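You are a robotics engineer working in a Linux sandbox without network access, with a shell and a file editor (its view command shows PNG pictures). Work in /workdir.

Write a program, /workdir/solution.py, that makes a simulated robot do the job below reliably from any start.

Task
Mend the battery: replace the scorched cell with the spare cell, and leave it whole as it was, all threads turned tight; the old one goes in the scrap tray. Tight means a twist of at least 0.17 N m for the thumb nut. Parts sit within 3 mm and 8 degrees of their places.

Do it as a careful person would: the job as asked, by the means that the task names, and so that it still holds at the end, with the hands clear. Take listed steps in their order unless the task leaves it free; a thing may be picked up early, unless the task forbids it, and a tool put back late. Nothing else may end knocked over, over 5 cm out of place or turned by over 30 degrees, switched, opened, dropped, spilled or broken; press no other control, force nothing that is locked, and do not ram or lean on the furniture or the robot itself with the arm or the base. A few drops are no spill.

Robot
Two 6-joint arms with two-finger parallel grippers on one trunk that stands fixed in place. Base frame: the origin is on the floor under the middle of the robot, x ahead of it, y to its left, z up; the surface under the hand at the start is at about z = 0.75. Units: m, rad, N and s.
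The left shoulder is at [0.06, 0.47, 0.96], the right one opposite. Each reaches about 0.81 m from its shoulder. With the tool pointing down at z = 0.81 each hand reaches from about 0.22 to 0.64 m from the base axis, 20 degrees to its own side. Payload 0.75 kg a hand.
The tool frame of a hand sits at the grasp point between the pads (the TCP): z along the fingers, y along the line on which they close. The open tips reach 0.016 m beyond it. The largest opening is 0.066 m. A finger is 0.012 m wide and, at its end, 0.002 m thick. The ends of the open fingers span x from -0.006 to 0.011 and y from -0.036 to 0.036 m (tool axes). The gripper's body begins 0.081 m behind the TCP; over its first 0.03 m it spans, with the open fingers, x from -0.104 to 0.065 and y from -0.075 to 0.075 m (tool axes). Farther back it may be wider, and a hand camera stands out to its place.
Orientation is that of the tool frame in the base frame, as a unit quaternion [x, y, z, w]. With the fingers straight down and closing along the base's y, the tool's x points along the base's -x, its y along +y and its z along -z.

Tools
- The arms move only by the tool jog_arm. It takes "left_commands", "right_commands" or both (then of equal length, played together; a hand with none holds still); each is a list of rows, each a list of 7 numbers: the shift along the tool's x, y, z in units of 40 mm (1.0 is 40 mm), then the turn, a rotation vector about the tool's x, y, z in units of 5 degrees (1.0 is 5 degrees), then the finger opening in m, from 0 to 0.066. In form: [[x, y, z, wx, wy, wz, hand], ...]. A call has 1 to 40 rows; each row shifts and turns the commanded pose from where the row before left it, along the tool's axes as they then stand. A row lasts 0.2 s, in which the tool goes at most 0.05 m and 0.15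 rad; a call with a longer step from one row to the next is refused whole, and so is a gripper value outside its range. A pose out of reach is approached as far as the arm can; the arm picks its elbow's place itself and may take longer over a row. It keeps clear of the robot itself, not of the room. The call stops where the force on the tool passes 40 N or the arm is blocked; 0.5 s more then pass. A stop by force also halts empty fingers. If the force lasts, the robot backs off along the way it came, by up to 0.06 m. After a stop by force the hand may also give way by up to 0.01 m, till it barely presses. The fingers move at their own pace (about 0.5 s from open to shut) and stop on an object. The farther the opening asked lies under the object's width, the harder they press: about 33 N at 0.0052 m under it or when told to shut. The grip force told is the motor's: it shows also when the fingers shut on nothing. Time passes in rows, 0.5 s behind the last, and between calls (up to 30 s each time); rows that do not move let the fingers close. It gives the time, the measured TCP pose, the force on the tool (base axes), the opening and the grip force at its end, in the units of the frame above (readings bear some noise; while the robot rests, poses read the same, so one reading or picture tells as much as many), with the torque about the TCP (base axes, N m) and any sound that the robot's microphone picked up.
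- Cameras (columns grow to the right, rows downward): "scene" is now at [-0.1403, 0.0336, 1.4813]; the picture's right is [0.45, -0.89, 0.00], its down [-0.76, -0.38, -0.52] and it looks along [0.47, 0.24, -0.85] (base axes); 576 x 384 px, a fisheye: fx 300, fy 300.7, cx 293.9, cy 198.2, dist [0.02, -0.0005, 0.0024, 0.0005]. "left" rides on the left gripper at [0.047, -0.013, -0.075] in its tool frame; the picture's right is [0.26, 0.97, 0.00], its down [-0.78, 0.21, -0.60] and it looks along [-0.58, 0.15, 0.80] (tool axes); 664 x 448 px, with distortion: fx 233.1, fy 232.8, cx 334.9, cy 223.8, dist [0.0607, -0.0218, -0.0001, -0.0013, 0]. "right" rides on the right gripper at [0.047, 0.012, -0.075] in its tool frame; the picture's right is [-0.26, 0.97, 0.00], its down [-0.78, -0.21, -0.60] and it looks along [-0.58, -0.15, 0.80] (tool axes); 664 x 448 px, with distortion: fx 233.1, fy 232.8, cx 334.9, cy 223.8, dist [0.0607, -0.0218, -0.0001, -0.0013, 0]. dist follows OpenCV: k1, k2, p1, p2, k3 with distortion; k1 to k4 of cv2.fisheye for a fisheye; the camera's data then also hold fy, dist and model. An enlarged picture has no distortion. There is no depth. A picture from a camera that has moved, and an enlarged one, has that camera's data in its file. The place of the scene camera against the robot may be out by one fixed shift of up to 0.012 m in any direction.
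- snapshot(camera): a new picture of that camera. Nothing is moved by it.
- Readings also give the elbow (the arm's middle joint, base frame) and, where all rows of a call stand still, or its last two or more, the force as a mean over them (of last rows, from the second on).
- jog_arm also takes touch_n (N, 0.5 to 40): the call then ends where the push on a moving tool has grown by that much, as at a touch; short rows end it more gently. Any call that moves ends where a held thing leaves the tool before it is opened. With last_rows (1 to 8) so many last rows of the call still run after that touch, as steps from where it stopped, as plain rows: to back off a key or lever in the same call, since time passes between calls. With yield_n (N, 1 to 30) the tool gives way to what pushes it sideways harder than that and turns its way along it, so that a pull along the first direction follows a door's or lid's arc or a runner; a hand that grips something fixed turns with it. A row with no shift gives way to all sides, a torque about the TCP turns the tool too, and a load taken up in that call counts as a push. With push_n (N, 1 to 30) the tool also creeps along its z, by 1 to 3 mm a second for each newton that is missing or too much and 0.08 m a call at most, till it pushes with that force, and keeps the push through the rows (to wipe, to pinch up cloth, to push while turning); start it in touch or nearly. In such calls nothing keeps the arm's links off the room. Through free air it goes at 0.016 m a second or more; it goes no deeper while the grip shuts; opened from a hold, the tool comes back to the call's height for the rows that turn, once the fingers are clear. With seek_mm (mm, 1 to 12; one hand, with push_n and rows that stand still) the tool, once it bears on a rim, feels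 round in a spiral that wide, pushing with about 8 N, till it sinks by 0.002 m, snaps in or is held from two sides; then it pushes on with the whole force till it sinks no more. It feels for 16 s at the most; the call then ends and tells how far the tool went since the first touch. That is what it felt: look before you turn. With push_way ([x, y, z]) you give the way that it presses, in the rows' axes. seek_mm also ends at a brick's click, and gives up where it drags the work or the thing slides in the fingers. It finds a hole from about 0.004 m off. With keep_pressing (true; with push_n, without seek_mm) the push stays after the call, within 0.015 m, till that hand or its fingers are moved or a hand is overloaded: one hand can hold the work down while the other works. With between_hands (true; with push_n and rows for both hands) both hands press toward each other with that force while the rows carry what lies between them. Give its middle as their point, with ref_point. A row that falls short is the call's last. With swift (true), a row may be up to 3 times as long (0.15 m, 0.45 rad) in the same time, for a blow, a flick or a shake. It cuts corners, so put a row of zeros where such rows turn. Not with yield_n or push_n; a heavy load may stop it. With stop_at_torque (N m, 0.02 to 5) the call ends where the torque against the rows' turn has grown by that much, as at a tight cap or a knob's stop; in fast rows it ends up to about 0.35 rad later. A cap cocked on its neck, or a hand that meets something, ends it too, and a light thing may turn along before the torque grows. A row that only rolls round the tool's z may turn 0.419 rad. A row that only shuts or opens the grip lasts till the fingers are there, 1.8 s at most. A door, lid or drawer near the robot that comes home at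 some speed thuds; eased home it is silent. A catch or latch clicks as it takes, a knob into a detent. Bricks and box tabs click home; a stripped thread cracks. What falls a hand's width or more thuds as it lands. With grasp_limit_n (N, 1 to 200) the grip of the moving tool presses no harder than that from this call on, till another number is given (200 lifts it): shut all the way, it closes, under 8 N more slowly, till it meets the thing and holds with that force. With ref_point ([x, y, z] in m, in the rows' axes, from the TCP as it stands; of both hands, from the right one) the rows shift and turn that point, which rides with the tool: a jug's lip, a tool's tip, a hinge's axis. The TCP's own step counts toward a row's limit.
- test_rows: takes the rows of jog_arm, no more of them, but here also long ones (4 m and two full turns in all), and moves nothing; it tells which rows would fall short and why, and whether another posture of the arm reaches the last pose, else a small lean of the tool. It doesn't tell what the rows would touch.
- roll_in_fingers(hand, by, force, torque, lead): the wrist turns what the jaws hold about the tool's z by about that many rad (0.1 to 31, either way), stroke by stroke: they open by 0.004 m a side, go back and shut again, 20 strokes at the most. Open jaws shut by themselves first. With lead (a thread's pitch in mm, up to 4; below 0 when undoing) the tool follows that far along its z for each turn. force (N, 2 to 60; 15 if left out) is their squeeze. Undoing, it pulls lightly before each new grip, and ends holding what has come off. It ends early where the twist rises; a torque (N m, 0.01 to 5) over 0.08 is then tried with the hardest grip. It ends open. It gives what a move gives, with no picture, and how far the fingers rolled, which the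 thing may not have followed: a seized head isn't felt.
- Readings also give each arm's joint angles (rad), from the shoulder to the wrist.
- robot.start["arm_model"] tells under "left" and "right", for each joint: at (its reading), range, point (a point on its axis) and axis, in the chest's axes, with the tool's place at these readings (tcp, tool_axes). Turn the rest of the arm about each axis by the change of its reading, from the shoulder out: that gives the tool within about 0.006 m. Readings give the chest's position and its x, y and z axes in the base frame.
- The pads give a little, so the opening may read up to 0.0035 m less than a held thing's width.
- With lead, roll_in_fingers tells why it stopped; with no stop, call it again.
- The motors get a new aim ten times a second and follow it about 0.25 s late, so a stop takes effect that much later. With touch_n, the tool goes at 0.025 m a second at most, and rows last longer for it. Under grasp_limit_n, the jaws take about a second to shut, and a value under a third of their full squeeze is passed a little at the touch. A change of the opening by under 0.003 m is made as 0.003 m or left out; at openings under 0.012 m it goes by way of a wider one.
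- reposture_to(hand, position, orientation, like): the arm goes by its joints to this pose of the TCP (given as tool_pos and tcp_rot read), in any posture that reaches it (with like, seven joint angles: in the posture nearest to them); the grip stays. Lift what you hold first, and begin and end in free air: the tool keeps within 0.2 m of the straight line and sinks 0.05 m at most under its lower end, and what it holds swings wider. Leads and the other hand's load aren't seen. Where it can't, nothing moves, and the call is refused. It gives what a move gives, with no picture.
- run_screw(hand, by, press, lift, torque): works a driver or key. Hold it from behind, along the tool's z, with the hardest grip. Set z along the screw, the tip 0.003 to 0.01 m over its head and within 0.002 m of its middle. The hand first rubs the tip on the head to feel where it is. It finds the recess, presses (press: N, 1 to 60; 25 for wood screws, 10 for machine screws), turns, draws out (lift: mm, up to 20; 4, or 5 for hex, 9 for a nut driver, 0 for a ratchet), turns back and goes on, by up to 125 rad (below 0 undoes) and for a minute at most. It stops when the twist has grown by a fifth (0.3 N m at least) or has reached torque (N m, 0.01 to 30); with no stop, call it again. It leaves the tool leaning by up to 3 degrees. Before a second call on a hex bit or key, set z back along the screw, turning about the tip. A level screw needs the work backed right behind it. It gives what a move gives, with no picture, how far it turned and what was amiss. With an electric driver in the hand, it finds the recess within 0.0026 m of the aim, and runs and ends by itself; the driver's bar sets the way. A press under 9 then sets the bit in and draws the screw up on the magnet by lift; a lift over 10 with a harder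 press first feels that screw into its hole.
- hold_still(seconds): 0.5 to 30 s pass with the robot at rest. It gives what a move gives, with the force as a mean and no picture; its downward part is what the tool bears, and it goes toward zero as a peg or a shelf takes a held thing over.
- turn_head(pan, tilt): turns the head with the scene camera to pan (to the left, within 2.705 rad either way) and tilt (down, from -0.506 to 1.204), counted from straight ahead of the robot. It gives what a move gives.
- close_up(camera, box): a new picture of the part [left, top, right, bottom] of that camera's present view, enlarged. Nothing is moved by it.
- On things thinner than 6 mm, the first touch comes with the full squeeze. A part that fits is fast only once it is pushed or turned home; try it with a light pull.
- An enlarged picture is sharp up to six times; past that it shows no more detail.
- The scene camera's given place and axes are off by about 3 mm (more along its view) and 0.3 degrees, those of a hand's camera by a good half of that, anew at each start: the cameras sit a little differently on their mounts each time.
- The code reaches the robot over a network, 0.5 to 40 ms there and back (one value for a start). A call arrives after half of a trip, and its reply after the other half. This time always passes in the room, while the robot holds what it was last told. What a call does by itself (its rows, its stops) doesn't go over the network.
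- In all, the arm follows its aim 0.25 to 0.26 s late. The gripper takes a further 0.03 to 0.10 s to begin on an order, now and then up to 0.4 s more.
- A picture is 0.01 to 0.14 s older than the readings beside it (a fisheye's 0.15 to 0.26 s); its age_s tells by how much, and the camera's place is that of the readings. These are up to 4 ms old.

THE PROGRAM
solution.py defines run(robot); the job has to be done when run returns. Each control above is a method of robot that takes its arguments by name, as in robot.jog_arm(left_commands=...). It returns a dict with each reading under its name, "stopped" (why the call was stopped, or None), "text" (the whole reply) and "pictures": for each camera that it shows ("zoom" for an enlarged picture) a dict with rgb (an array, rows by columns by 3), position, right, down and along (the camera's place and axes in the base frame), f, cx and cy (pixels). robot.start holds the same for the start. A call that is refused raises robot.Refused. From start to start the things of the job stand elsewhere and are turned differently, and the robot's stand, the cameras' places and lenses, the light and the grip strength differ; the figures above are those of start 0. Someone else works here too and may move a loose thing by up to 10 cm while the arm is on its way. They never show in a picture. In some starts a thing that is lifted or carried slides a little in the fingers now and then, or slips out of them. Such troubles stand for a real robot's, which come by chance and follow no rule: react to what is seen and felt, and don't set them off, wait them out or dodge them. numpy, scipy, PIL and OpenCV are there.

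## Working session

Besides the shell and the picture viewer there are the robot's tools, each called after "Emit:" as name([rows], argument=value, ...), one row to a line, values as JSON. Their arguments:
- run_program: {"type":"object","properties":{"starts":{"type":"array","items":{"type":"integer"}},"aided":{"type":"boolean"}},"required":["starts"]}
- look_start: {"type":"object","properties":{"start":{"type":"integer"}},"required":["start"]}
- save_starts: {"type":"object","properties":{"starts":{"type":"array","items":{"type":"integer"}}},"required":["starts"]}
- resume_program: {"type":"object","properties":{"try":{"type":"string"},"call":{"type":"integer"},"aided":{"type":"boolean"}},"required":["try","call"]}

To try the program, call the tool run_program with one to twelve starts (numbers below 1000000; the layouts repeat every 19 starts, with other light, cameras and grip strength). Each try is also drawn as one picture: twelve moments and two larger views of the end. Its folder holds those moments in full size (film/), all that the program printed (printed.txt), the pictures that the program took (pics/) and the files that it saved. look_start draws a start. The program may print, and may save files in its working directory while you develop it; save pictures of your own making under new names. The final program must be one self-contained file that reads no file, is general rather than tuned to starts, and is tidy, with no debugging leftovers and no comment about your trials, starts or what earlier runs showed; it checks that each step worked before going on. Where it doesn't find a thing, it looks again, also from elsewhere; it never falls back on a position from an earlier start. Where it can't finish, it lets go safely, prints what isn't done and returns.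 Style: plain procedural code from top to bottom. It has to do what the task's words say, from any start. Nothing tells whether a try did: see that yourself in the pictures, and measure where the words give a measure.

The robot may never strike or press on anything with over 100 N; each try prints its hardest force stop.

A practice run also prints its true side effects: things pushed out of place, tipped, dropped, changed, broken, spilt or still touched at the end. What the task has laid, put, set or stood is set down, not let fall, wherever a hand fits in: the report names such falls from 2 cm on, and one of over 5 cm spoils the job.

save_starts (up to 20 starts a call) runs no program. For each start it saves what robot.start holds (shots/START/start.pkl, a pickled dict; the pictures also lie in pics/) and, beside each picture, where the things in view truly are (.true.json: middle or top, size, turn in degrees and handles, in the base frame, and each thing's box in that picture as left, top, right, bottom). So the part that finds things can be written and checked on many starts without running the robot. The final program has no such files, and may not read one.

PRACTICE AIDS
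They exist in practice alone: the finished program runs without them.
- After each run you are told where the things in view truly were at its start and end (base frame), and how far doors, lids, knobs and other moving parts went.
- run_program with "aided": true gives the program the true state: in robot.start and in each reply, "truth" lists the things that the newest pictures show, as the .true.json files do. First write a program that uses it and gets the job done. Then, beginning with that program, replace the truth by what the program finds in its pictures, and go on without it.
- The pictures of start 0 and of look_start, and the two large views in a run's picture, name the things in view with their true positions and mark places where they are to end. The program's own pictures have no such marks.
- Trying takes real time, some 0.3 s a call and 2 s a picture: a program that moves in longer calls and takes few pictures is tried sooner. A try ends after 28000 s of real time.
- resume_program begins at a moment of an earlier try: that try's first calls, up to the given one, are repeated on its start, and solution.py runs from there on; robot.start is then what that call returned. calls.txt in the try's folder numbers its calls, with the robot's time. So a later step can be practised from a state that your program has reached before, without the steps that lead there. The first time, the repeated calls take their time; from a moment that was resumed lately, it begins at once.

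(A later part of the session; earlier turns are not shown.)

```bash
cd /workdir; cut -c1-420 runs/003_start1/printed.txt | head -120; ls runs/003_start1/pics
```

```text
/workdir/runs/003_start1 ['.link', 'solution.py', 'printed.txt', 'pics'] True
dict_keys(['stopped', 'text', 'time', 'left_tool_pos', 'left_tcp_rot', 'left_contact_force', 'left_wrist_torque', 'left_finger_gap', 'left_grip_force', 'left_joint angles', 'left_elbow', 'right_tool_pos', 'right_tcp_rot', 'right_contact_force', 'right_wrist_torque', 'right_finger_gap', 'right_grip_force', 'right_joint angles', 'right_elbow', 'chest position', 'chest axes', 'head pan, tilt', 'truth', 'pictures', 'arm_
[{'name': 'spare cell', 'centre': [0.27, -0.058, 0.788], 'size': [0.018, 0.018, 0.065], 'yaw': -102.0, 'tilt': 0, 'foot_top_z': [0.756, 0.821]}, {'name': 'contact board', 'centre': [0.35, -0.06, 0.842], 'size': [0.196, 0.03, 0.022], 'yaw': -90.0, 'tilt': 0, 'foot_top_z': [0.831, 0.853]}, {'name': 'pack cover', 'centre': [0.35, -0.06, 0.837], 'size': [0.202, 0.044, 0.008], 'yaw': -90.0, 'tilt': 0, 'foot_top_z': [0.833
['Refused', '__class__', '__delattr__', '__dict__', '__dir__', '__doc__', '__eq__', '__firstlineno__', '__format__', '__ge__', '__getattr__', '__getattribute__', '__getstate__', '__gt__', '__hash__', '__init__', '__init_subclass__', '__le__', '__lt__', '__module__', '__ne__', '__new__', '__reduce__', '__reduce_ex__', '__repr__', '__setattr__', '__sizeof__', '__static_attributes__', '__str__', '__subclasshook__', '__w
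time: 0.7
left_tool_pos: [0.3277, 0.1349, 1.0113]
left_tcp_rot: [0.0, 1.0, 0.005, -0.003]
left_contact_force: [2.4, -3.2, 2.1]
left_mean force: [1.92, -2.31, 2.02]
left_wrist_torque: [0.1, 0.18, -0.04]
left_finger_gap: 0.0659
left_grip_force: 0.2
left_joint angles: [0.897, 0.253, 0.0, 1.4, 0.0, 1.501, 0.897]
left_elbow: [0.1431, 0.3661, 1.2361]
right_tool_pos: [0.2629, -0.1223, 1.0792]
right_tcp_rot: [0.0, 1.0, -0.004, -0.003]
right_contact_force: [1.0, 1.5, 2.6]
right_mean force: [0.44, 1.21, 1.42]
right_wrist_torque: [-0.11, 0.01, -0.01]
right_finger_gap: 0.0659
right_grip_force: 0.1
right_joint angles: [1.042, 0.159, 0.0, 1.304, 0.0, 1.688, 1.04]
right_elbow: [0.1139, -0.3781, 1.247]
right joints allow a turn about the tool's z of: [1.92, -4.014]
chest position: [-0.0001, -0.0, 0.9601]
chest axes: [[1.0, 0.0, 0.0], [0.0, 1.0, 0.0], [0.0, 0.0, 1.0]]
head pan, tilt: [-0.033, 1.201]
dict_keys(['stopped', 'text', 'time', 'left_tool_pos', 'left_tcp_rot', 'left_contact_force', 'left_mean force', 'left_wrist_torque', 'left_finger_gap', 'left_grip_force', 'left_joint angles', 'left_elbow', 'right_tool_pos', 'right_tcp_rot', 'right_contact_force', 'right_mean force', 'right_wrist_torque', 'right_finger_gap', 'right_grip_force', 'right_joint angles', 'right_elbow', "right joints allow a turn about the 
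zero 0.7 [0.2629, -0.1223, 1.0792] [0.0, 1.0, -0.004, -0.003] [1.0, 1.5, 2.6] [-0.11, 0.01, -0.01] 0.0659 [1.042, 0.159, 0.0, 1.304, 0.0, 1.688, 1.04] None [] 0.9
move 2.3 [0.3588, -0.1256, 0.9823] [0.0, 1.0, -0.004, -0.004] [-7.1, -8.0, -2.5] [-0.21, 0.13, -0.02] 0.0659 [0.855, 0.358, 0.0, 1.342, 0.002, 1.454, 0.853] None [] 2.2
zero 3.0 [0.3602, -0.1257, 0.9813] [0.0, 1.0, -0.003, -0.004] [-7.3, -8.2, -1.5] [-0.16, 0.08, -0.02] 0.0659 [0.853, 0.36, 0.0, 1.34, 0.002, 1.452, 0.852] None [] 2.9
zero 3.7 [0.3604, -0.1256, 0.9814] [0.0, 1.0, -0.003, -0.004] [-8.1, -7.3, -2.2] [-0.19, 0.08, -0.03] 0.0659 [0.853, 0.361, 0.0, 1.339, 0.002, 1.452, 0.852] None [] 3.8
zero 4.5 [0.3605, -0.1255, 0.9814] [0.0, 1.0, -0.003, -0.004] [-5.8, -7.1, -2.1] [-0.18, 0.08, 0.0] 0.0659 [0.853, 0.361, 0.0, 1.339, 0.002, 1.452, 0.852] None [] 4.3
ax0 1 5.2 [0.3606, -0.1253, 0.9815] [0.0, 1.0, -0.003, -0.003] [-5.2, -6.4, -0.8] [-0.19, 0.08, 0.02] 0.0659 [0.853, 0.361, 0.0, 1.339, 0.002, 1.452, 0.852] None [] 5.0
ax0 1 5.9 [0.3607, -0.125, 0.9817] [0.0, 1.0, -0.002, -0.003] [-1.6, -2.0, 0.9] [-0.22, 0.12, 0.03] 0.0659 [0.853, 0.361, 0.0, 1.337, 0.002, 1.452, 0.852] None [] 6.7
ax0 1 6.7 [0.3602, -0.1243, 0.9815] [-0.001, 1.0, -0.002, -0.003] [1.3, 1.1, 3.1] [-0.16, 0.05, 0.06] 0.0659 [0.855, 0.361, 0.0, 1.337, 0.002, 1.45, 0.853] None [] 7.5
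ax0 1 7.4 [0.3597, -0.1239, 0.9814] [-0.001, 1.0, -0.002, -0.003] [1.4, 0.8, 1.9] [-0.17, 0.11, 0.03] 0.0659 [0.857, 0.361, 0.0, 1.337, 0.002, 1.45, 0.853] None [] 8.3
ax0 1 8.1 [0.3589, -0.1233, 0.9812] [-0.001, 1.0, -0.002, -0.003] [2.3, 1.7, 2.8] [-0.15, 0.1, 0.0] 0.0659 [0.859, 0.361, 0.0, 1.339, 0.002, 1.45, 0.855] None [] 9.2
ax0 1 8.8 [0.3581, -0.1234, 0.9806] [-0.001, 1.0, -0.003, -0.003] [3.6, 3.8, 4.2] [-0.19, 0.09, 0.02] 0.0659 [0.86, 0.361, 0.0, 1.34, 0.002, 1.45, 0.857] None [] 10.0
ax0 1 9.6 [0.3569, -0.1234, 0.9792] [-0.001, 1.0, -0.005, -0.005] [4.8, 5.2, 2.8] [-0.18, 0.12, 0.02] 0.0659 [0.862, 0.361, 0.0, 1.344, 0.002, 1.45, 0.859] None [] 10.7
ax0 1 10.3 [0.3563, -0.1234, 0.9786] [-0.001, 1.0, -0.005, -0.005] [5.1, 5.2, 2.7] [-0.17, 0.11, 0.02] 0.0659 [0.862, 0.361, 0.0, 1.346, 0.002, 1.449, 0.86] None [] 11.4
ax0 -1 11.0 [0.3563, -0.1233, 0.9785] [-0.001, 1.0, -0.005, -0.005] [4.0, 4.2, 2.7] [-0.2, 0.12, 0.02] 0.0659 [0.862, 0.361, 0.0, 1.347, 0.002, 1.449, 0.86] None [] 12.9
ax0 -1 11.8 [0.3563, -0.1234, 0.9784] [-0.001, 1.0, -0.005, -0.005] [0.6, 0.8, 1.2] [-0.2, 0.09, 0.02] 0.0659 [0.862, 0.361, 0.0, 1.347, 0.002, 1.449, 0.86] None [] 13.7
ax0 -1 12.5 [0.3563, -0.1234, 0.9784] [-0.001, 1.0, -0.005, -0.005] [-1.6, -3.5, -0.4] [-0.08, 0.02, -0.01] 0.0659 [0.862, 0.361, 0.0, 1.347, 0.002, 1.447, 0.86] None [] 14.3
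ax0 -1 13.3 [0.3571, -0.1228, 0.9798] [-0.001, 1.0, -0.004, -0.004] [-6.5, -7.5, -3.6] [0.16, -0.19, 0.0] 0.0659 [0.862, 0.361, 0.0, 1.344, 0.002, 1.449, 0.86] None [] 15.1
ax0 -1 14.1 [0.3578, -0.1233, 0.9796] [0.0, 1.0, -0.004, -0.004] [-5.3, -5.9, -2.6] [0.02, -0.11, -0.03] 0.0659 [0.86, 0.361, 0.0, 1.342, 0.002, 1.449, 0.859] None [] 15.8
ax0 -1 14.8 [0.3583, -0.1229, 0.9806] [0.0, 1.0, -0.003, -0.003] [-6.5, -7.6, -2.9] [0.14, -0.16, -0.01] 0.0659 [0.86, 0.361, 0.0, 1.339, 0.002, 1.449, 0.859] None [] 16.6
ax0 -1 15.5 [0.3601, -0.1233, 0.9819] [0.0, 1.0, -0.002, -0.002] [-7.2, -8.8, -3.4] [0.16, -0.17, -0.02] 0.0659 [0.857, 0.361, 0.0, 1.335, 0.002, 1.45, 0.855] None [] 17.2
ax0 -1 16.2 [0.3611, -0.1241, 0.9821] [0.0, 1.0, -0.001, -0.002] [-7.7, -8.4, -3.0] [0.18, -0.21, -0.02] 0.0659 [0.853, 0.361, 0.0, 1.333, 0.002, 1.45, 0.853] None [] 18.8
ax1 1 17.0 [0.3622, -0.1229, 0.9816] [0.0, 1.0, -0.001, -0.002] [-8.2, -7.7, -4.0] [0.15, -0.19, -0.01] 0.0659 [0.853, 0.368, 0.0, 1.328, 0.002, 1.45, 0.853] None [] 19.6
ax1 1 17.7 [0.3627, -0.1225, 0.982] [0.0, 1.0, -0.001, -0.002] [-7.4, -9.4, -3.0] [0.14, -0.18, 0.02] 0.0659 [0.853, 0.37, 0.0, 1.323, 0.002, 1.454, 0.853] None [] 20.2
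ax1 1 18.4 [0.3626, -0.1222, 0.9818] [0.0, 1.0, -0.002, -0.003] [-7.6, -8.7, -2.7] [0.07, -0.14, -0.02] 0.0659 [0.853, 0.37, 0.0, 1.323, 0.002, 1.454, 0.853] None [] 20.8
ax1 1 19.2 [0.362, -0.121, 0.982] [-0.001, 1.0, -0.001, -0.002] [-7.0, -9.1, -4.0] [0.16, -0.2, 0.05] 0.0659 [0.857, 0.372, 0.0, 1.319, 0.002, 1.456, 0.853] None [] 21.4
ax1 1 19.9 [0.3625, -0.1198, 0.9816] [-0.001, 1.0, -0.001, -0.002] [-7.3, -8.7, -3.0] [0.16, -0.18, 0.02] 0.0659 [0.857, 0.375, 0.0, 1.314, 0.002, 1.456, 0.855] None [] 22.1
ax1 1 20.6 [0.3627, -0.1192, 0.9819] [-0.001, 1.0, -0.001, -0.002] [-7.7, -8.2, -3.6] [0.09, -0.1, 0.03] 0.0659 [0.859, 0.379, 0.0, 1.309, 0.002, 1.459, 0.855] None [] 22.7
ax1 1 21.4 [0.362, -0.1183, 0.982] [-0.001, 1.0, -0.001, -0.002] [-4.4, -6.3, -1.4] [-0.07, 0.05, 0.03] 0.0659 [0.86, 0.379, 0.0, 1.307, 0.002, 1.459, 0.857] None [] 24.1
ax1 1 22.1 [0.3622, -0.117, 0.9805] [-0.001, 1.0, -0.002, -0.003] [-6.9, -8.6, -2.7] [0.12, -0.09, 0.01] 0.0659 [0.862, 0.386, 0.0, 1.304, 0.002, 1.459, 0.859] None [] 24.8
ax1 -1 22.8 [0.3622, -0.1166, 0.9805] [-0.001, 1.0, -0.002, -0.003] [-5.3, -5.9, -2.1] [0.1, -0.14, 0.03] 0.0659 [0.862, 0.386, 0.0, 1.302, 0.002, 1.459, 0.859] None [] 25.4
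ax1 -1 23.5 [0.3622, -0.1166, 0.9805] [-0.001, 1.0, -0.001, -0.002] [-3.1, -3.1, -0.3] [0.05, -0.1, -0.03] 0.0659 [0.862, 0.386, 0.0, 1.302, 0.002, 1.459, 0.859] None [] 26.1
ax1 -1 24.3 [0.3626, -0.1169, 0.9805] [0.0, 1.0, -0.002, -0.003] [-2.4, -3.5, 0.4] [0.02, -0.08, -0.02] 0.0659 [0.86, 0.386, 0.0, 1.302, 0.002, 1.459, 0.859] None [] 26.8
ax1 -1 25.0 [0.3631, -0.1173, 0.9806] [0.0, 1.0, -0.002, -0.003] [1.5, 2.7, 1.5] [0.05, -0.07, 0.01] 0.0659 [0.86, 0.386, 0.0, 1.302, 0.002, 1.459, 0.859] None [] 27.5
ax1 -1 25.7 [0.3626, -0.1184, 0.9789] [0.0, 1.0, -0.003, -0.003] [3.0, 4.6, 3.4] [-0.16, 0.15, 0.0] 0.0659 [0.859, 0.386, 0.0, 1.307, 0.002, 1.459, 0.857] None [] 28.1
ax1 -1 26.5 [0.3625, -0.1195, 0.9781] [0.0, 1.0, -0.004, -0.004] [4.3, 4.4, 3.4] [-0.16, 0.14, 0.0] 0.0659 [0.857, 0.386, 0.0, 1.311, 0.002, 1.459, 0.857] None [] 29.7
ax1 -1 27.2 [0.3629, -0.1205, 0.977] [0.0, 1.0, -0.005, -0.006] [5.3, 5.1, 2.7] [-0.19, 0.13, -0.03] 0.0659 [0.855, 0.386, 0.0, 1.314, 0.002, 1.457, 0.855] None [] 30.3
ax1 -1 27.9 [0.3629, -0.1214, 0.9762] [0.0, 1.0, -0.006, -0.006] [4.9, 6.6, 2.6] [-0.21, 0.15, -0.01] 0.0659 [0.855, 0.386, 0.0, 1.318, 0.002, 1.457, 0.853] None [] 30.9
ax2 1 28.6 [0.3627, -0.1218, 0.9747] [0.0, 1.0, -0.007, -0.007] [5.4, 5.7, 3.2] [-0.2, 0.13, -0.01] 0.0659 [0.855, 0.386, 0.0, 1.323, 0.002, 1.454, 0.853] None [] 31.9
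ax2 1 29.4 [0.3627, -0.1218, 0.9736] [0.0, 1.0, -0.006, -0.007] [4.8, 5.8, 2.0] [-0.18, 0.15, 0.0] 0.0659 [0.853, 0.386, 0.0, 1.326, 0.002, 1.449, 0.853] None [] 32.8
ax2 1 30.1 [0.3626, -0.1219, 0.9735] [0.0, 1.0, -0.006, -0.007] [4.1, 5.8, 2.6] [-0.16, 0.14, -0.03] 0.0659 [0.853, 0.386, 0.0, 1.326, 0.002, 1.449, 0.853] None [] 33.8
ax2 1 30.8 [0.3622, -0.1223, 0.9718] [0.0, 1.0, -0.007, -0.007] [5.6, 6.2, 2.4] [-0.16, 0.15, -0.01] 0.0659 [0.853, 0.386, 0.0, 1.333, 0.002, 1.443, 0.853] None [] 34.7
ax2 1 31.6 [0.3624, -0.1222, 0.9714] [0.0, 1.0, -0.006, -0.007] [4.3, 6.2, 3.0] [-0.19, 0.13, -0.03] 0.0659 [0.853, 0.386, 0.0, 1.335, 0.002, 1.44, 0.853] None [] 36.2
ax2 1 32.3 [0.3624, -0.1222, 0.9713] [0.0, 1.0, -0.006, -0.007] [4.2, 6.1, 2.0] [-0.21, 0.13, -0.01] 0.0659 [0.853, 0.386, 0.0, 1.335, 0.002, 1.44, 0.853] None [] 36.9
ax2 1 33.0 [0.362, -0.1227, 0.969] [0.0, 1.0, -0.007, -0.007] [5.5, 5.9, 2.9] [-0.16, 0.13, -0.01] 0.0659 [0.853, 0.386, 0.0, 1.342, 0.002, 1.433, 0.853] None [] 37.8
ax2 1 33.8 [0.3619, -0.123, 0.9686] [0.0, 1.0, -0.007, -0.007] [1.8, 2.5, 1.0] [-0.12, 0.07, -0.02] 0.0659 [0.853, 0.386, 0.0, 1.344, 0.002, 1.433, 0.853] None [] 38.7
ax2 -1 34.5 [0.3615, -0.1231, 0.9676] [0.0, 1.0, -0.008, -0.008] [5.5, 6.8, 2.2] [-0.18, 0.16, -0.02] 0.0659 [0.853, 0.386, 0.0, 1.347, 0.002, 1.431, 0.853] None [] 39.4
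ax2 -1 35.2 [0.3615, -0.1232, 0.9676] [0.0, 1.0, -0.008, -0.008] [0.6, 1.1, -1.0] [0.03, -0.07, 0.0] 0.0659 [0.853, 0.386, 0.0, 1.347, 0.002, 1.431, 0.853] None [] 40.0
ax2 -1 36.0 [0.3615, -0.1233, 0.9677] [0.0, 1.0, -0.008, -0.008] [-0.9, 0.2, -3.5] [0.19, -0.14, 0.02] 0.0659 [0.853, 0.384, 0.0, 1.347, 0.002, 1.431, 0.853] None [] 40.8
ax2 -1 36.7 [0.3613, -0.1234, 0.9679] [0.0, 1.0, -0.008, -0.009] [-3.4, -3.7, -4.3] [0.17, -0.16, 0.0] 0.0659 [0.853, 0.384, 0.0, 1.347, 0.002, 1.433, 0.853] None [] 42.2
ax2 -1 37.4 [0.3615, -0.1237, 0.9684] [0.0, 1.0, -0.008, -0.008] [-3.0, -1.9, -3.3] [0.14, -0.12, -0.01] 0.0659 [0.853, 0.384, 0.0, 1.346, 0.002, 1.435, 0.852] None [] 43.0
ax2 -1 38.1 [0.3616, -0.1234, 0.97] [0.0, 1.0, -0.008, -0.008] [-3.1, -3.8, -4.2] [0.17, -0.25, -0.01] 0.0659 [0.853, 0.384, 0.0, 1.34, 0.003, 1.44, 0.852] None [] 43.9
ax2 -1 38.9 [0.3612, -0.1238, 0.9703] [0.0, 1.0, -0.009, -0.009] [-2.2, -2.4, -3.9] [0.13, -0.15, -0.04] 0.0659 [0.853, 0.384, 0.0, 1.34, 0.003, 1.443, 0.852] None [] 44.7
ax2 -1 39.6 [0.361, -0.124, 0.9704] [0.0, 1.0, -0.01, -0.01] [-2.6, -0.7, -3.9] [0.19, -0.21, -0.03] 0.0659 [0.853, 0.384, 0.0, 1.339, 0.003, 1.445, 0.852] None [] 45.3
hold 42.1 [0.3611, -0.1239, 0.9713] [0.0, 1.0, -0.009, -0.01] [-1.3, -1.8, -2.9] [0.14, -0.14, -0.02] 0.0659 [0.853, 0.384, 0.0, 1.339, 0.003, 1.447, 0.852] None [] 47.2
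time: 42.1
left_tool_pos: [0.3275, 0.1351, 1.011]
left_tcp_rot: [0.0, 1.0, 0.005, -0.003]
left_contact_force: [-0.3, -1.3, 0.6]
left_mean force: [0.25, -0.45, -0.01]
left_wrist_torque: [0.01, 0.02, 0.0]
left_finger_gap: 0.0659
left_grip_force: 0.0
left_joint angles: [0.897, 0.251, 0.0, 1.405, -0.002, 1.499, 0.897]
left_elbow: [0.142, 0.3671, 1.2359]
right_tool_pos: [0.3611, -0.1239, 0.9713]
right_tcp_rot: [0.0, 1.0, -0.009, -0.01]
right_contact_force: [-1.3, -1.8, -2.9]
right_mean force: [-0.94, -1.03, -3.3]
right_wrist_torque: [0.14, -0.14, -0.02]
right_finger_gap: 0.0659
right_grip_force: 0.0
right_joint angles: [0.853, 0.384, 0.0, 1.339, 0.003, 1.447, 0.852]
right_elbow: [0.1699, -0.3439, 1.2161]
chest position: [-0.0001, -0.0, 0.9601]
chest axes: [[1.0, 0.0, 0.0], [0.0, 1.0, 0.0], [0.0, 0.0, 1.0]]
head pan, tilt: [-0.033, 1.201]
dict_keys(['stopped', 'text', 'taken', 'truth', 'pictures'])
[{'name': 'spare cell', 'centre': [0.27, -0.058, 0.788], 'size': [0.018, 0.018, 0.065], 'yaw': -102.0, 'tilt': 0, 'foot_top_z': [0.756, 0.821]}, {'name': 'contact board', 'centre': [0.35, -0.06, 0.842], 'size': [0.196, 0.03, 0.022], 'yaw': -90.0, 'tilt': 0, 'foot_top_z': [0.831, 0.853]}, {'name': 'pack cover', 'centre': [0.35, -0.06, 0.837], 'size': [0.202, 0.044, 0.008], 'yaw': -90.0, 'tilt': 0, 'foot_top_z': [0.833
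[ 0.3154 -0.11    1.0478] 49.059420585632324
2.26 times; it has an f, cx and cy of its own (447, 664, 3) 49.80184602737427
0.97 times; it has an f, cx and cy of its own (447, 664, 3) 50.51439619064331
11.48 times; it has an f, cx and cy of its own (447, 664, 3) 51.111127853393555
{'stopped': None, 'text': 'right hand would fall short: row 1, 2 (row 1: the arm is stretched; short by 0.058 m and 0.0 rad; no clear posture reaches the last pose from here)', 'right hand would fall short': 'row 1, 2 (row 1: the arm is stretched; short by 0.058 m and 0.0 rad; no clear posture reaches the last pose from here)', 'truth': [{'name': 'spare cell', 'centre': [0.27, -0.058, 0.788], 'size': [0.018, 0.018, 0
head 43.5 [0.3612, -0.1238, 0.9717] [0.0, 1.0, -0.009, -0.009] [0.5, -0.6, -3.1] [0.13, -0.13, 0.04] 0.0659 [0.853, 0.382, 0.0, 1.337, 0.003, 1.447, 0.852] None [] 52.6
time: 43.5
left_tool_pos: [0.3275, 0.1351, 1.011]
left_tcp_rot: [0.0, 1.0, 0.005, -0.003]
left_contact_force: [-0.4, -0.4, -0.1]
left_wrist_torque: [-0.03, 0.0, -0.03]
left_finger_gap: 0.0659
left_grip_force: 0.0
left_joint angles: [0.897, 0.251, 0.0, 1.405, -0.002, 1.499, 0.897]
000_left.json
000_left.png
000_right.json
000_right.png
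000_scene.json
000_scene.png
063_right.json
063_right.png
064_zoom.json
064_zoom.png
065_zoom.json
065_zoom.png
066_zoom.json
066_zoom.png
```

```bash
mkdir -p /workdir/dev; cd /workdir; cat > dev/lib.py <<'EOF'
import numpy as np, cv2, pickle, time
from scipy.spatial.transform import Rotation as Rot
A=np.array
def rv(v): return Rot.from_rotvec(np.asarray(v,float)).as_matrix()
def lg(R): return Rot.from_matrix(R).as_rotvec()
DOWN=A([[-1,0,0],[0,1,0],[0,0,-1.]])
def tool(yaw=0,tilt=0,side=0):
    return rv([0,0,np.radians(yaw)])@DOWN@rv([0,np.radians(tilt),0])@rv([np.radians(side),0,0])
class Bot:
    def __init__(s,robot):
        s.r=robot; s.last=robot.start; s.log=[]
        s.cmd={h:s.pose(h) for h in ('left','right')}
        s.gap={h:s.last[h+'_finger_gap'] if s.last[h+'_grip_force']<3 else 0.0 for h in s.cmd}
    def pose(s,h):
        return A(s.last[h+'_tool_pos']), Rot.from_quat(s.last[h+'_tcp_rot']).as_matrix()
    def rows(s,h,p,R,step=0.03,turn=0.14,gap=None,n=None):
        p0,R0=s.cmd[h]; p=A(p,float); w=lg(R0.T@R)
        if gap is not None: s.gap[h]=gap
        if n is None: n=int(max(1,np.ceil(np.linalg.norm(p-p0)/step),np.ceil(np.linalg.norm(w)/turn)))
        out=[]
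        for i in range(n):
            Ri=R0@rv(w*i/n)
            out.append([*map(float,Ri.T@(p-p0)/n/0.04),*map(float,np.degrees(w/n)/5),float(s.gap[h])])
        s.cmd[h]=(p,R)
        return out
    def play(s,h,rows,**kw):
        for i in range(0,len(rows),40):
            r=s.r.jog_arm(**{h+'_commands':rows[i:i+40]},**kw); s.last=r
            if r['stopped']: print('STOPPED',r['stopped']); break
        return r
    def go(s,h,p,R,gap=None,step=0.03,**kw):
        return s.play(h,s.rows(h,p,R,gap=gap,step=step),**kw)
    def show(s,h,tag=''):
        r=s.last; p,R=s.pose(h); pc,Rc=s.cmd[h]
        print(tag,'t',r['time'],'p',p,'err',np.round((p-pc)*1e3,1),np.round(np.degrees(lg(R@Rc.T)),1),'F',r[h+'_contact_force'],'T',r[h+'_wrist_torque'],'gap',r[h+'_finger_gap'],r[h+'_grip_force'],'q',r[h+'_joint angles'],r['stopped'])
    def pic(s,cam,box=None,tag=''):
        if box is None: r=s.r.snapshot(camera=cam); P=r['pictures'][cam]
        else: r=s.r.close_up(camera=cam,box=[int(round(b)) for b in box]); P=r['pictures']['zoom']
        s.log.append(dict(tag=tag,cam=cam,box=box,pic=P,state={k:v for k,v in s.last.items() if k not in('pictures','text','truth')},cmd=dict(s.cmd),truth=r.get('truth')))
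        return P
    def save(s,name='log.pkl'):
        pickle.dump(s.log,open(name,'wb'))
def axes(P): return A([P['right'],P['down'],P['along']],float)
def pix(P,c):
    c=np.asarray(c,float); x=c[...,0]/c[...,2]; y=c[...,1]/c[...,2]
    m=P.get('model')
    if m=='fisheye':
        r=np.hypot(x,y)+1e-12; th=np.arctan(r); k=P['dist']
        s=th*(1+k[0]*th**2+k[1]*th**4+k[2]*th**6+k[3]*th**8)/r; x,y=x*s,y*s
    elif m=='radial':
        k1,k2,p1,p2,k3=P['dist']; r2=x*x+y*y; s=1+k1*r2+k2*r2**2+k3*r2**3
        x,y=x*s+2*p1*x*y+p2*(r2+2*x*x),y*s+p1*(r2+2*y*y)+2*p2*x*y
    return np.stack([P['f']*x+P['cx'],P.get('fy',P['f'])*y+P['cy']],-1)
def proj(P,X): return pix(P,(np.asarray(X,float)-P['position'])@axes(P).T)
def boxat(P,X,half):
    u=proj(P,X); return [u[0]-half,u[1]-half,u[0]+half,u[1]+half]
def montage(ims,cols,name,size=None,labels=None):
    if size is None: size=(max(i.shape[1] for i in ims),max(i.shape[0] for i in ims))
    rows=(len(ims)+cols-1)//cols
    m=np.zeros((rows*size[1],cols*size[0],3),np.uint8)
    for k,i in enumerate(ims):
        s=min(size[0]/i.shape[1],size[1]/i.shape[0])
        if abs(s-1)>1e-6: i=cv2.resize(i,None,fx=s,fy=s,interpolation=cv2.INTER_AREA if s<1 else cv2.INTER_CUBIC)
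        i=np.ascontiguousarray(i[:size[1],:size[0]]).copy()
        if labels: cv2.putText(i,str(labels[k]),(4,16),0,0.55,(255,255,0),1,cv2.LINE_AA)
        y,x=k//cols*size[1],k%cols*size[0]; m[y:y+i.shape[0],x:x+i.shape[1]]=i
    cv2.imwrite(name,m[...,::-1])
EOF
cat > solution.py <<'EOF'
import sys; sys.path.insert(0,'/workdir/dev')
from lib import *
def run(robot):
    b=Bot(robot)
    b.last=robot.turn_head(pan=-0.1,tilt=1.0)
    b.go('left',[0.35,0.3,1.0],tool(0,0)); b.show('left')
    C=A([0.35,-0.06,0])
    for yaw,z,dx,dy in [(0,0.98,0.02,0),(0,0.92,0.02,0),(0,0.88,0,0),(0,0.88,0,-0.088),(45,0.88,0,-0.088),(90,0.88,0,-0.088),(90,0.88,0,0),(90,0.88,0,0.088),(0,0.88,0,0.088),(-45,0.88,0,0.088),(-90,0.88,0,0.0)]:
        b.go('right',C+[dx,dy,z],tool(yaw,0)); b.show('right',f'{yaw} {z}')
        b.pic('right',tag=f'{yaw} {z} {dy}')
        b.pic('right',[180,60,480,262],tag='z')
    b.go('right',[0.35,-0.08,0.95],tool(0,0))
    S=b.pic('scene')
    b.pic('scene',boxat(S,[0.35,-0.08,1.0],50))
    b.go('left',[0.35,0.12,0.95],tool(-90,-30)); b.show('left')
    b.pic('left')
    b.go('left',[0.35,0.12,0.95],tool(-90,30)); b.show('left')
    b.pic('left')
    for yaw in (0,90):
        b.go('right',[0.35,-0.08,0.95],tool(yaw,0))
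        for gap in (0.066,0.02,0.0):
            b.go('right',[0.35,-0.08,0.95],tool(yaw,0),gap=gap); b.show('right')
            b.pic('left'); b.pic('right')
            b.pic('scene',boxat(S,[0.35,-0.08,1.0],50))
    b.save()
EOF
```

```text
(no output)
```

Emit:
run_program(starts=[1])

```text
start 1: the program ran to its end; ended at 38 s after 68 calls; force stops 0; side effects: bp base was pushed out of place; picture: runs/004_start1/film.png
truly, at the start (base frame, m): spare cell middle [0.27, -0.058, 0.788], turned -102.0 degrees; contact board middle [0.35, -0.06, 0.842], turned -90.0 degrees; pack cover middle [0.35, -0.06, 0.837], turned -90.0 degrees; thumb nut middle [0.35, 0.028, 0.848], turned -90.0 degrees; thumb nut middle [0.35, -0.148, 0.848], turned -90.0 degrees; scrap top [0.348, 0.28, 0.754], turned -78.0 degrees; scrap tray middle [0.348, 0.28, 0.764], turned -78.0 degrees; repair board middle [0.33, -0.03, 0.76], turned -90.0 degrees; battery pack holder middle [0.35, -0.06, 0.801], turned -90.0 degrees; barrel power plug middle [0.52, 0.097, 0.761], turned -124.0 degrees; barrel power jack middle [0.546, 0.079, 0.76], turned -124.0 degrees; taped wire joint middle [0.541, 0.046, 0.755], turned -104.0 degrees; motor power cord middle [0.513, 0.292, 0.758]; red spare wire middle [0.58, 0.084, 0.759]; orange extension wire middle [0.584, 0.083, 0.76]; brown extension wire middle [0.585, 0.081, 0.76]
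truly, at the end (base frame, m): spare cell middle [0.27, -0.06, 0.788], turned -102.0 degrees; lithium cell middle [0.351, -0.183, 0.798], turned -86.0 degrees; contact board middle [0.347, -0.126, 0.842], turned -86.0 degrees; pack cover middle [0.347, -0.126, 0.837], turned -86.0 degrees; thumb nut middle [0.34, -0.039, 0.848], turned -86.0 degrees; thumb nut middle [0.353, -0.214, 0.848], turned -86.0 degrees; scrap top [0.348, 0.28, 0.754], turned -78.0 degrees; battery pack holder middle [0.347, -0.126, 0.801], turned -86.0 degrees; repair board middle [0.33, -0.032, 0.76], turned -90.0 degrees; scrap tray middle [0.348, 0.28, 0.764], turned -78.0 degrees; table tennis ball middle [0.587, -0.13, 0.816], turned -90.0 degrees; barrel power jack middle [0.546, 0.079, 0.76], turned -124.0 degrees; spare wire connector middle [0.543, 0.061, 0.753], turned -149.0 degrees; small plastic cup middle [0.587, -0.13, 0.774], turned -90.0 degrees; taped wire joint middle [0.541, 0.046, 0.755], turned -104.0 degrees; yellow link wire middle [0.581, -0.044, 0.755]
003, 1.098, -0.73] None
90 0.88 t 12.7 p [ 0.3499 -0.0593  0.8851] err [-0.1  0.7  5.1] [ 0.4 -0.1  0. ] F [-7.2, -8.8, -1.2] T [0.17, -0.05, 0.03] gap 0.0659 0.0 q [0.955, 0.586, 0.0, 1.295, 0.002, 1.253, -0.618] None
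90 0.88 t 13.9 p [0.3524 0.0263 0.8838] err [ 2.4 -1.7  3.8] [ 0.2 -0.1  0. ] F [-8.4, -15.0, -1.2] T [0.11, -0.01, 0.03] gap 0.0659 0.0 q [1.038, 0.927, 0.0, 0.675, 0.0, 1.538, -0.534] None
0 0.88 t 16.9 p [0.3508 0.0277 0.8784] err [ 0.8 -0.3 -1.6] [-0.1 -0.2  0.6] F [4.4, 7.3, 2.3] T [-0.24, 0.08, -0.04] gap 0.0659 0.0 q [1.044, 0.935, 0.0, 0.675, -0.003, 1.532, 1.033] None
-45 0.88 t 18.8 p [0.3508 0.0279 0.8817] err [ 0.8 -0.1  1.7] [-0.1 -0.2  0.5] F [-4.9, -9.2, -0.3] T [0.07, 0.02, 0.02] gap 0.0659 0.1 q [1.044, 0.935, 0.0, 0.665, -0.003, 1.541, 1.82] None
-90 0.88 t 20.6 p [ 0.3482 -0.059   0.865 ] err [ -1.8   1.  -15. ] [-1.5  0.9  0.6] F [7.7, 11.8, -2.0] T [-0.13, 0.16, 0.0] gap 0.0659 0.1 q [0.96, 0.634, 0.0, 1.283, -0.002, 1.255, 2.52] None
 t 26.7 p [0.347  0.1232 0.952 ] err [-3.   3.2  2. ] [0.2 0.2 0.3] F [-5.5, 6.2, -1.1] T [0.14, 0.12, -0.14] gap 0.0659 0.0 q [0.71, 0.155, 0.0, 1.834, 0.518, 0.866, -1.138] None
 t 28.9 p [0.3591 0.1251 0.9793] err [ 9.1  5.1 29.3] [-3.8 -1.7  1. ] F [-6.0, 20.4, 16.5] T [-3.4, 0.19, -0.14] gap 0.0659 0.1 q [0.972, 0.628, 0.0, 0.974, -0.284, 1.904, -0.618] None
 t 30.4 p [ 0.3573 -0.0913  0.933 ] err [  7.3 -11.3 -17. ] [-2.6  0.5 -0.7] F [-0.6, -10.1, -14.9] T [-0.17, -0.42, 0.02] gap 0.0659 0.2 q [0.915, 0.501, 0.0, 1.278, -0.023, 1.407, 0.929] None
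 t 31.5 p [ 0.3568 -0.0918  0.9327] err [  6.8 -11.8 -17.3] [-2.9  0.6 -0.7] F [1.4, -8.2, -13.8] T [-0.42, -0.22, 0.09] gap 0.0201 0.0 q [0.915, 0.503, 0.0, 1.278, -0.021, 1.41, 0.93] None
 t 32.5 p [ 0.3567 -0.092   0.9323] err [  6.7 -12.  -17.7] [-2.9  0.7 -0.7] F [-3.4, -14.9, -15.9] T [-0.09, -0.42, 0.09] gap 0.0 25.0 q [0.915, 0.503, 0.0, 1.278, -0.021, 1.41, 0.93] None
 t 36.1 p [ 0.3495 -0.0818  0.9349] err [ -0.5  -1.8 -15.1] [ -1.9   0.9 -30.3] F [-0.9, -0.8, -4.2] T [0.18, -0.08, -0.05] gap 0.0659 0.1 q [0.929, 0.506, 0.0, 1.264, 0.003, 1.408, -0.115] None
 t 37.2 p [ 0.3492 -0.0814  0.9354] err [ -0.8  -1.4 -14.6] [ -1.7   0.9 -30.1] F [0.2, 0.3, -5.2] T [0.15, -0.12, 0.02] gap 0.0201 0.1 q [0.93, 0.504, 0.0, 1.262, 0.003, 1.408, -0.117] None
 t 38.3 p [ 0.3493 -0.0811  0.9363] err [ -0.7  -1.1 -13.7] [ -1.7   0.9 -30.1] F [1.5, 1.1, -3.4] T [0.02, -0.02, -0.02] gap 0.0 25.3 q [0.93, 0.504, 0.0, 1.262, 0.003, 1.41, -0.117] None
```

```bash
cd /workdir; cut -c1-220 runs/004_start1/printed.txt | head -12; python3 -c "
import sys; sys.path.insert(0,'dev')
from lib import *
L=pickle.load(open('runs/004_start1/log.pkl','rb'))
print(len(L))
montage([l['pic']['rgb'] for l in L[:22:2]],3,'pics/z.png',labels=[l['tag'] for l in L[:22:2]])
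"
```

```text
 t 2.9 p [0.3509 0.2956 0.9969] err [ 0.9 -4.4 -3.1] [ 0.1  0.9 -0.1] F [8.7, -4.9, 2.6] T [0.11, 0.17, -0.01] gap 0.0659 0.1 q [0.536, -0.033, 0.0, 1.824, 0.007, 1.367, 0.532] None
0 0.98 t 4.6 p [ 0.3661 -0.063   0.9824] err [-3.9 -3.   2.4] [0.  0.3 0.2] F [-8.0, -10.6, -2.4] T [-0.22, 0.12, -0.06] gap 0.0659 0.0 q [0.923, 0.56, 0.0, 1.011, 0.005, 1.574, 0.92] None
0 0.92 t 5.7 p [ 0.371  -0.0599  0.9256] err [1.  0.1 5.6] [ 0.7 -0.2  0.2] F [-0.2, 1.6, 3.0] T [-0.1, 0.11, -0.01] gap 0.0659 0.1 q [0.92, 0.592, 0.0, 1.148, 0.005, 1.391, 0.915] None
0 0.88 t 6.7 p [ 0.3535 -0.0602  0.8835] err [ 3.5 -0.2  3.5] [ 0.3 -0.1  0.2] F [2.1, 3.8, 3.3] T [-0.12, 0.16, -0.01] gap 0.0659 0.0 q [0.948, 0.593, 0.0, 1.288, 0.003, 1.253, 0.942] None
0 0.88 t 7.9 p [ 0.3463 -0.141   0.8673] err [ -3.7   7.  -12.7] [-0.6  1.6  0.5] F [7.2, 14.3, -5.3] T [-0.19, 0.2, -0.03] gap 0.0659 0.2 q [0.848, 0.422, 0.0, 1.642, 0.016, 1.103, 0.833] None
45 0.88 t 9.7 p [ 0.3499 -0.1477  0.8698] err [ -0.1   0.3 -10.2] [-0.8  0.9 -0.3] F [4.5, 4.8, -1.7] T [-0.04, 0.05, -0.02] gap 0.0659 0.0 q [0.836, 0.408, 0.0, 1.658, 0.003, 1.098, 0.054] None
90 0.88 t 11.5 p [ 0.3493 -0.1484  0.8696] err [ -0.7  -0.4 -10.4] [-0.8  1.  -0.4] F [4.4, 5.1, -1.5] T [-0.05, 0.06, -0.04] gap 0.0659 0.0 q [0.836, 0.407, 0.0, 1.66, 0.003, 1.098, -0.73] None
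90 0.88 t 12.7 p [ 0.3499 -0.0593  0.8851] err [-0.1  0.7  5.1] [ 0.4 -0.1  0. ] F [-7.2, -8.8, -1.2] T [0.17, -0.05, 0.03] gap 0.0659 0.0 q [0.955, 0.586, 0.0, 1.295, 0.002, 1.253, -0.618] None
90 0.88 t 13.9 p [0.3524 0.0263 0.8838] err [ 2.4 -1.7  3.8] [ 0.2 -0.1  0. ] F [-8.4, -15.0, -1.2] T [0.11, -0.01, 0.03] gap 0.0659 0.0 q [1.038, 0.927, 0.0, 0.675, 0.0, 1.538, -0.534] None
0 0.88 t 16.9 p [0.3508 0.0277 0.8784] err [ 0.8 -0.3 -1.6] [-0.1 -0.2  0.6] F [4.4, 7.3, 2.3] T [-0.24, 0.08, -0.04] gap 0.0659 0.0 q [1.044, 0.935, 0.0, 0.675, -0.003, 1.532, 1.033] None
-45 0.88 t 18.8 p [0.3508 0.0279 0.8817] err [ 0.8 -0.1  1.7] [-0.1 -0.2  0.5] F [-4.9, -9.2, -0.3] T [0.07, 0.02, 0.02] gap 0.0659 0.1 q [1.044, 0.935, 0.0, 0.665, -0.003, 1.541, 1.82] None
-90 0.88 t 20.6 p [ 0.3482 -0.059   0.865 ] err [ -1.8   1.  -15. ] [-1.5  0.9  0.6] F [7.7, 11.8, -2.0] T [-0.13, 0.16, 0.0] gap 0.0659 0.1 q [0.96, 0.634, 0.0, 1.283, -0.002, 1.255, 2.52] None
44
```

View /workdir/pics/z.png

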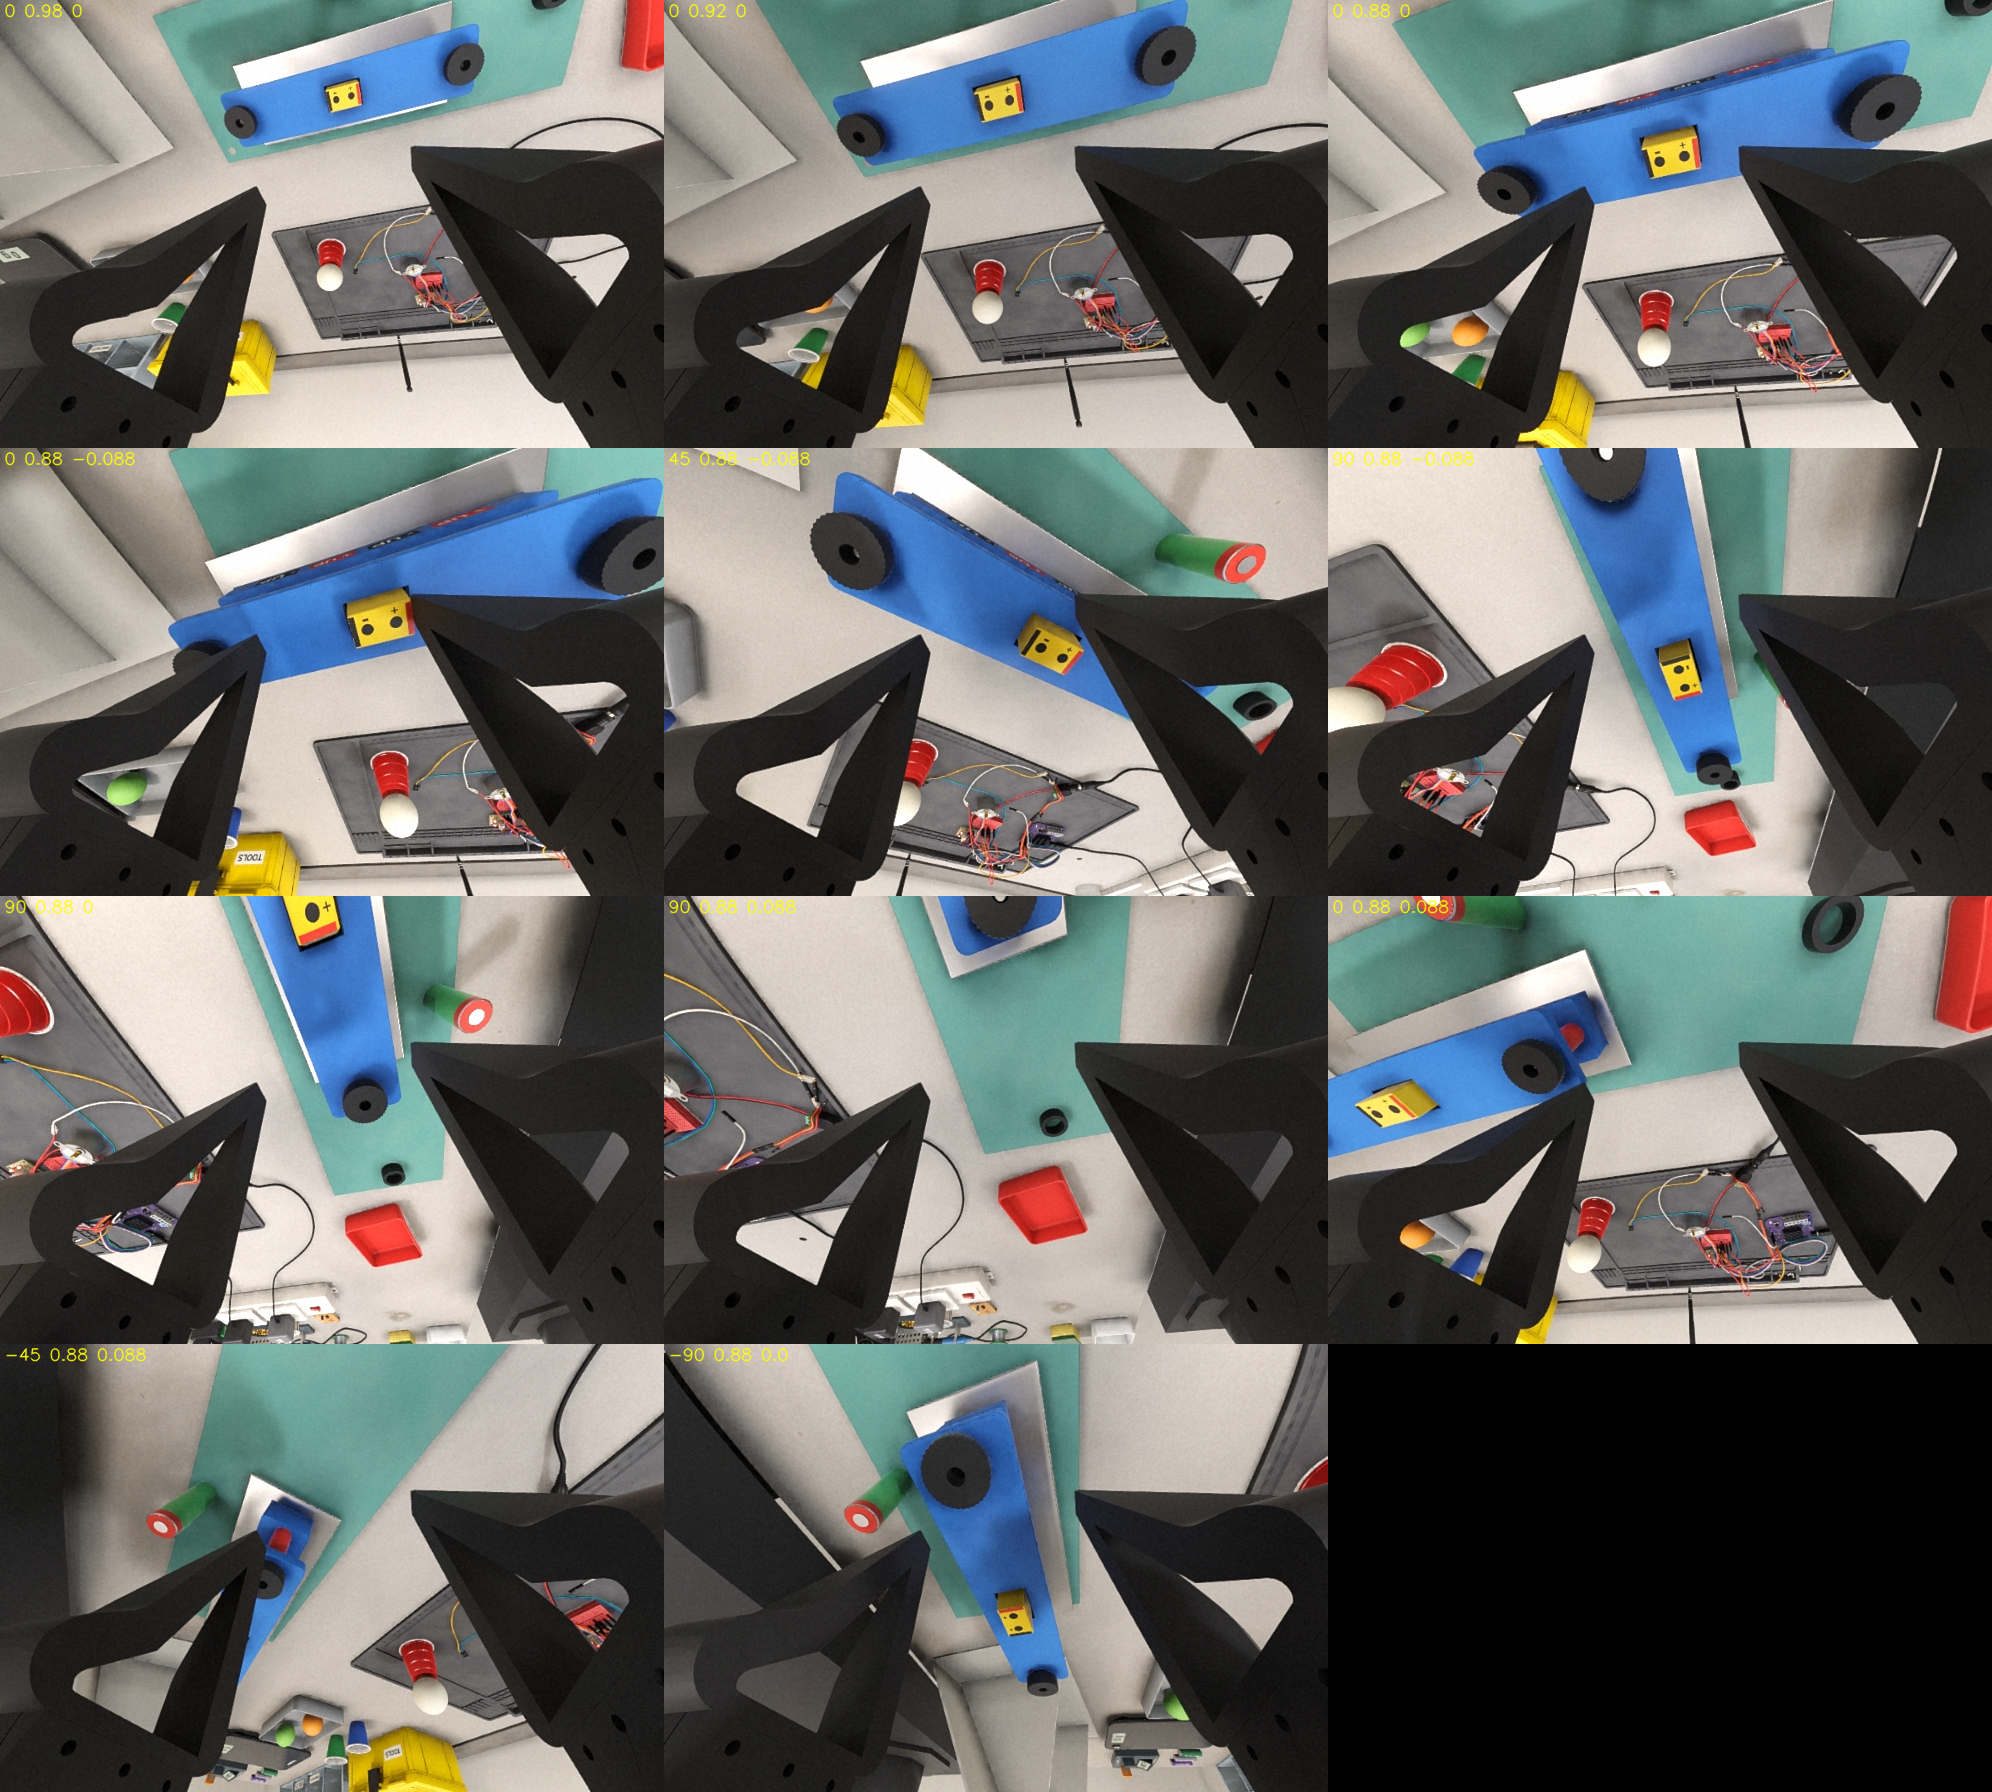

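```bash
cd /workdir; python3 -c "
import sys; sys.path.insert(0,'dev')
from lib import *
L=pickle.load(open('runs/004_start1/log.pkl','rb'))
idx=[23,24,28,30,33,34]
montage([L[i]['pic']['rgb'] for i in idx],3,'pics/z.png',size=(600,500),labels=idx)
"
```

```text
(no output)
```

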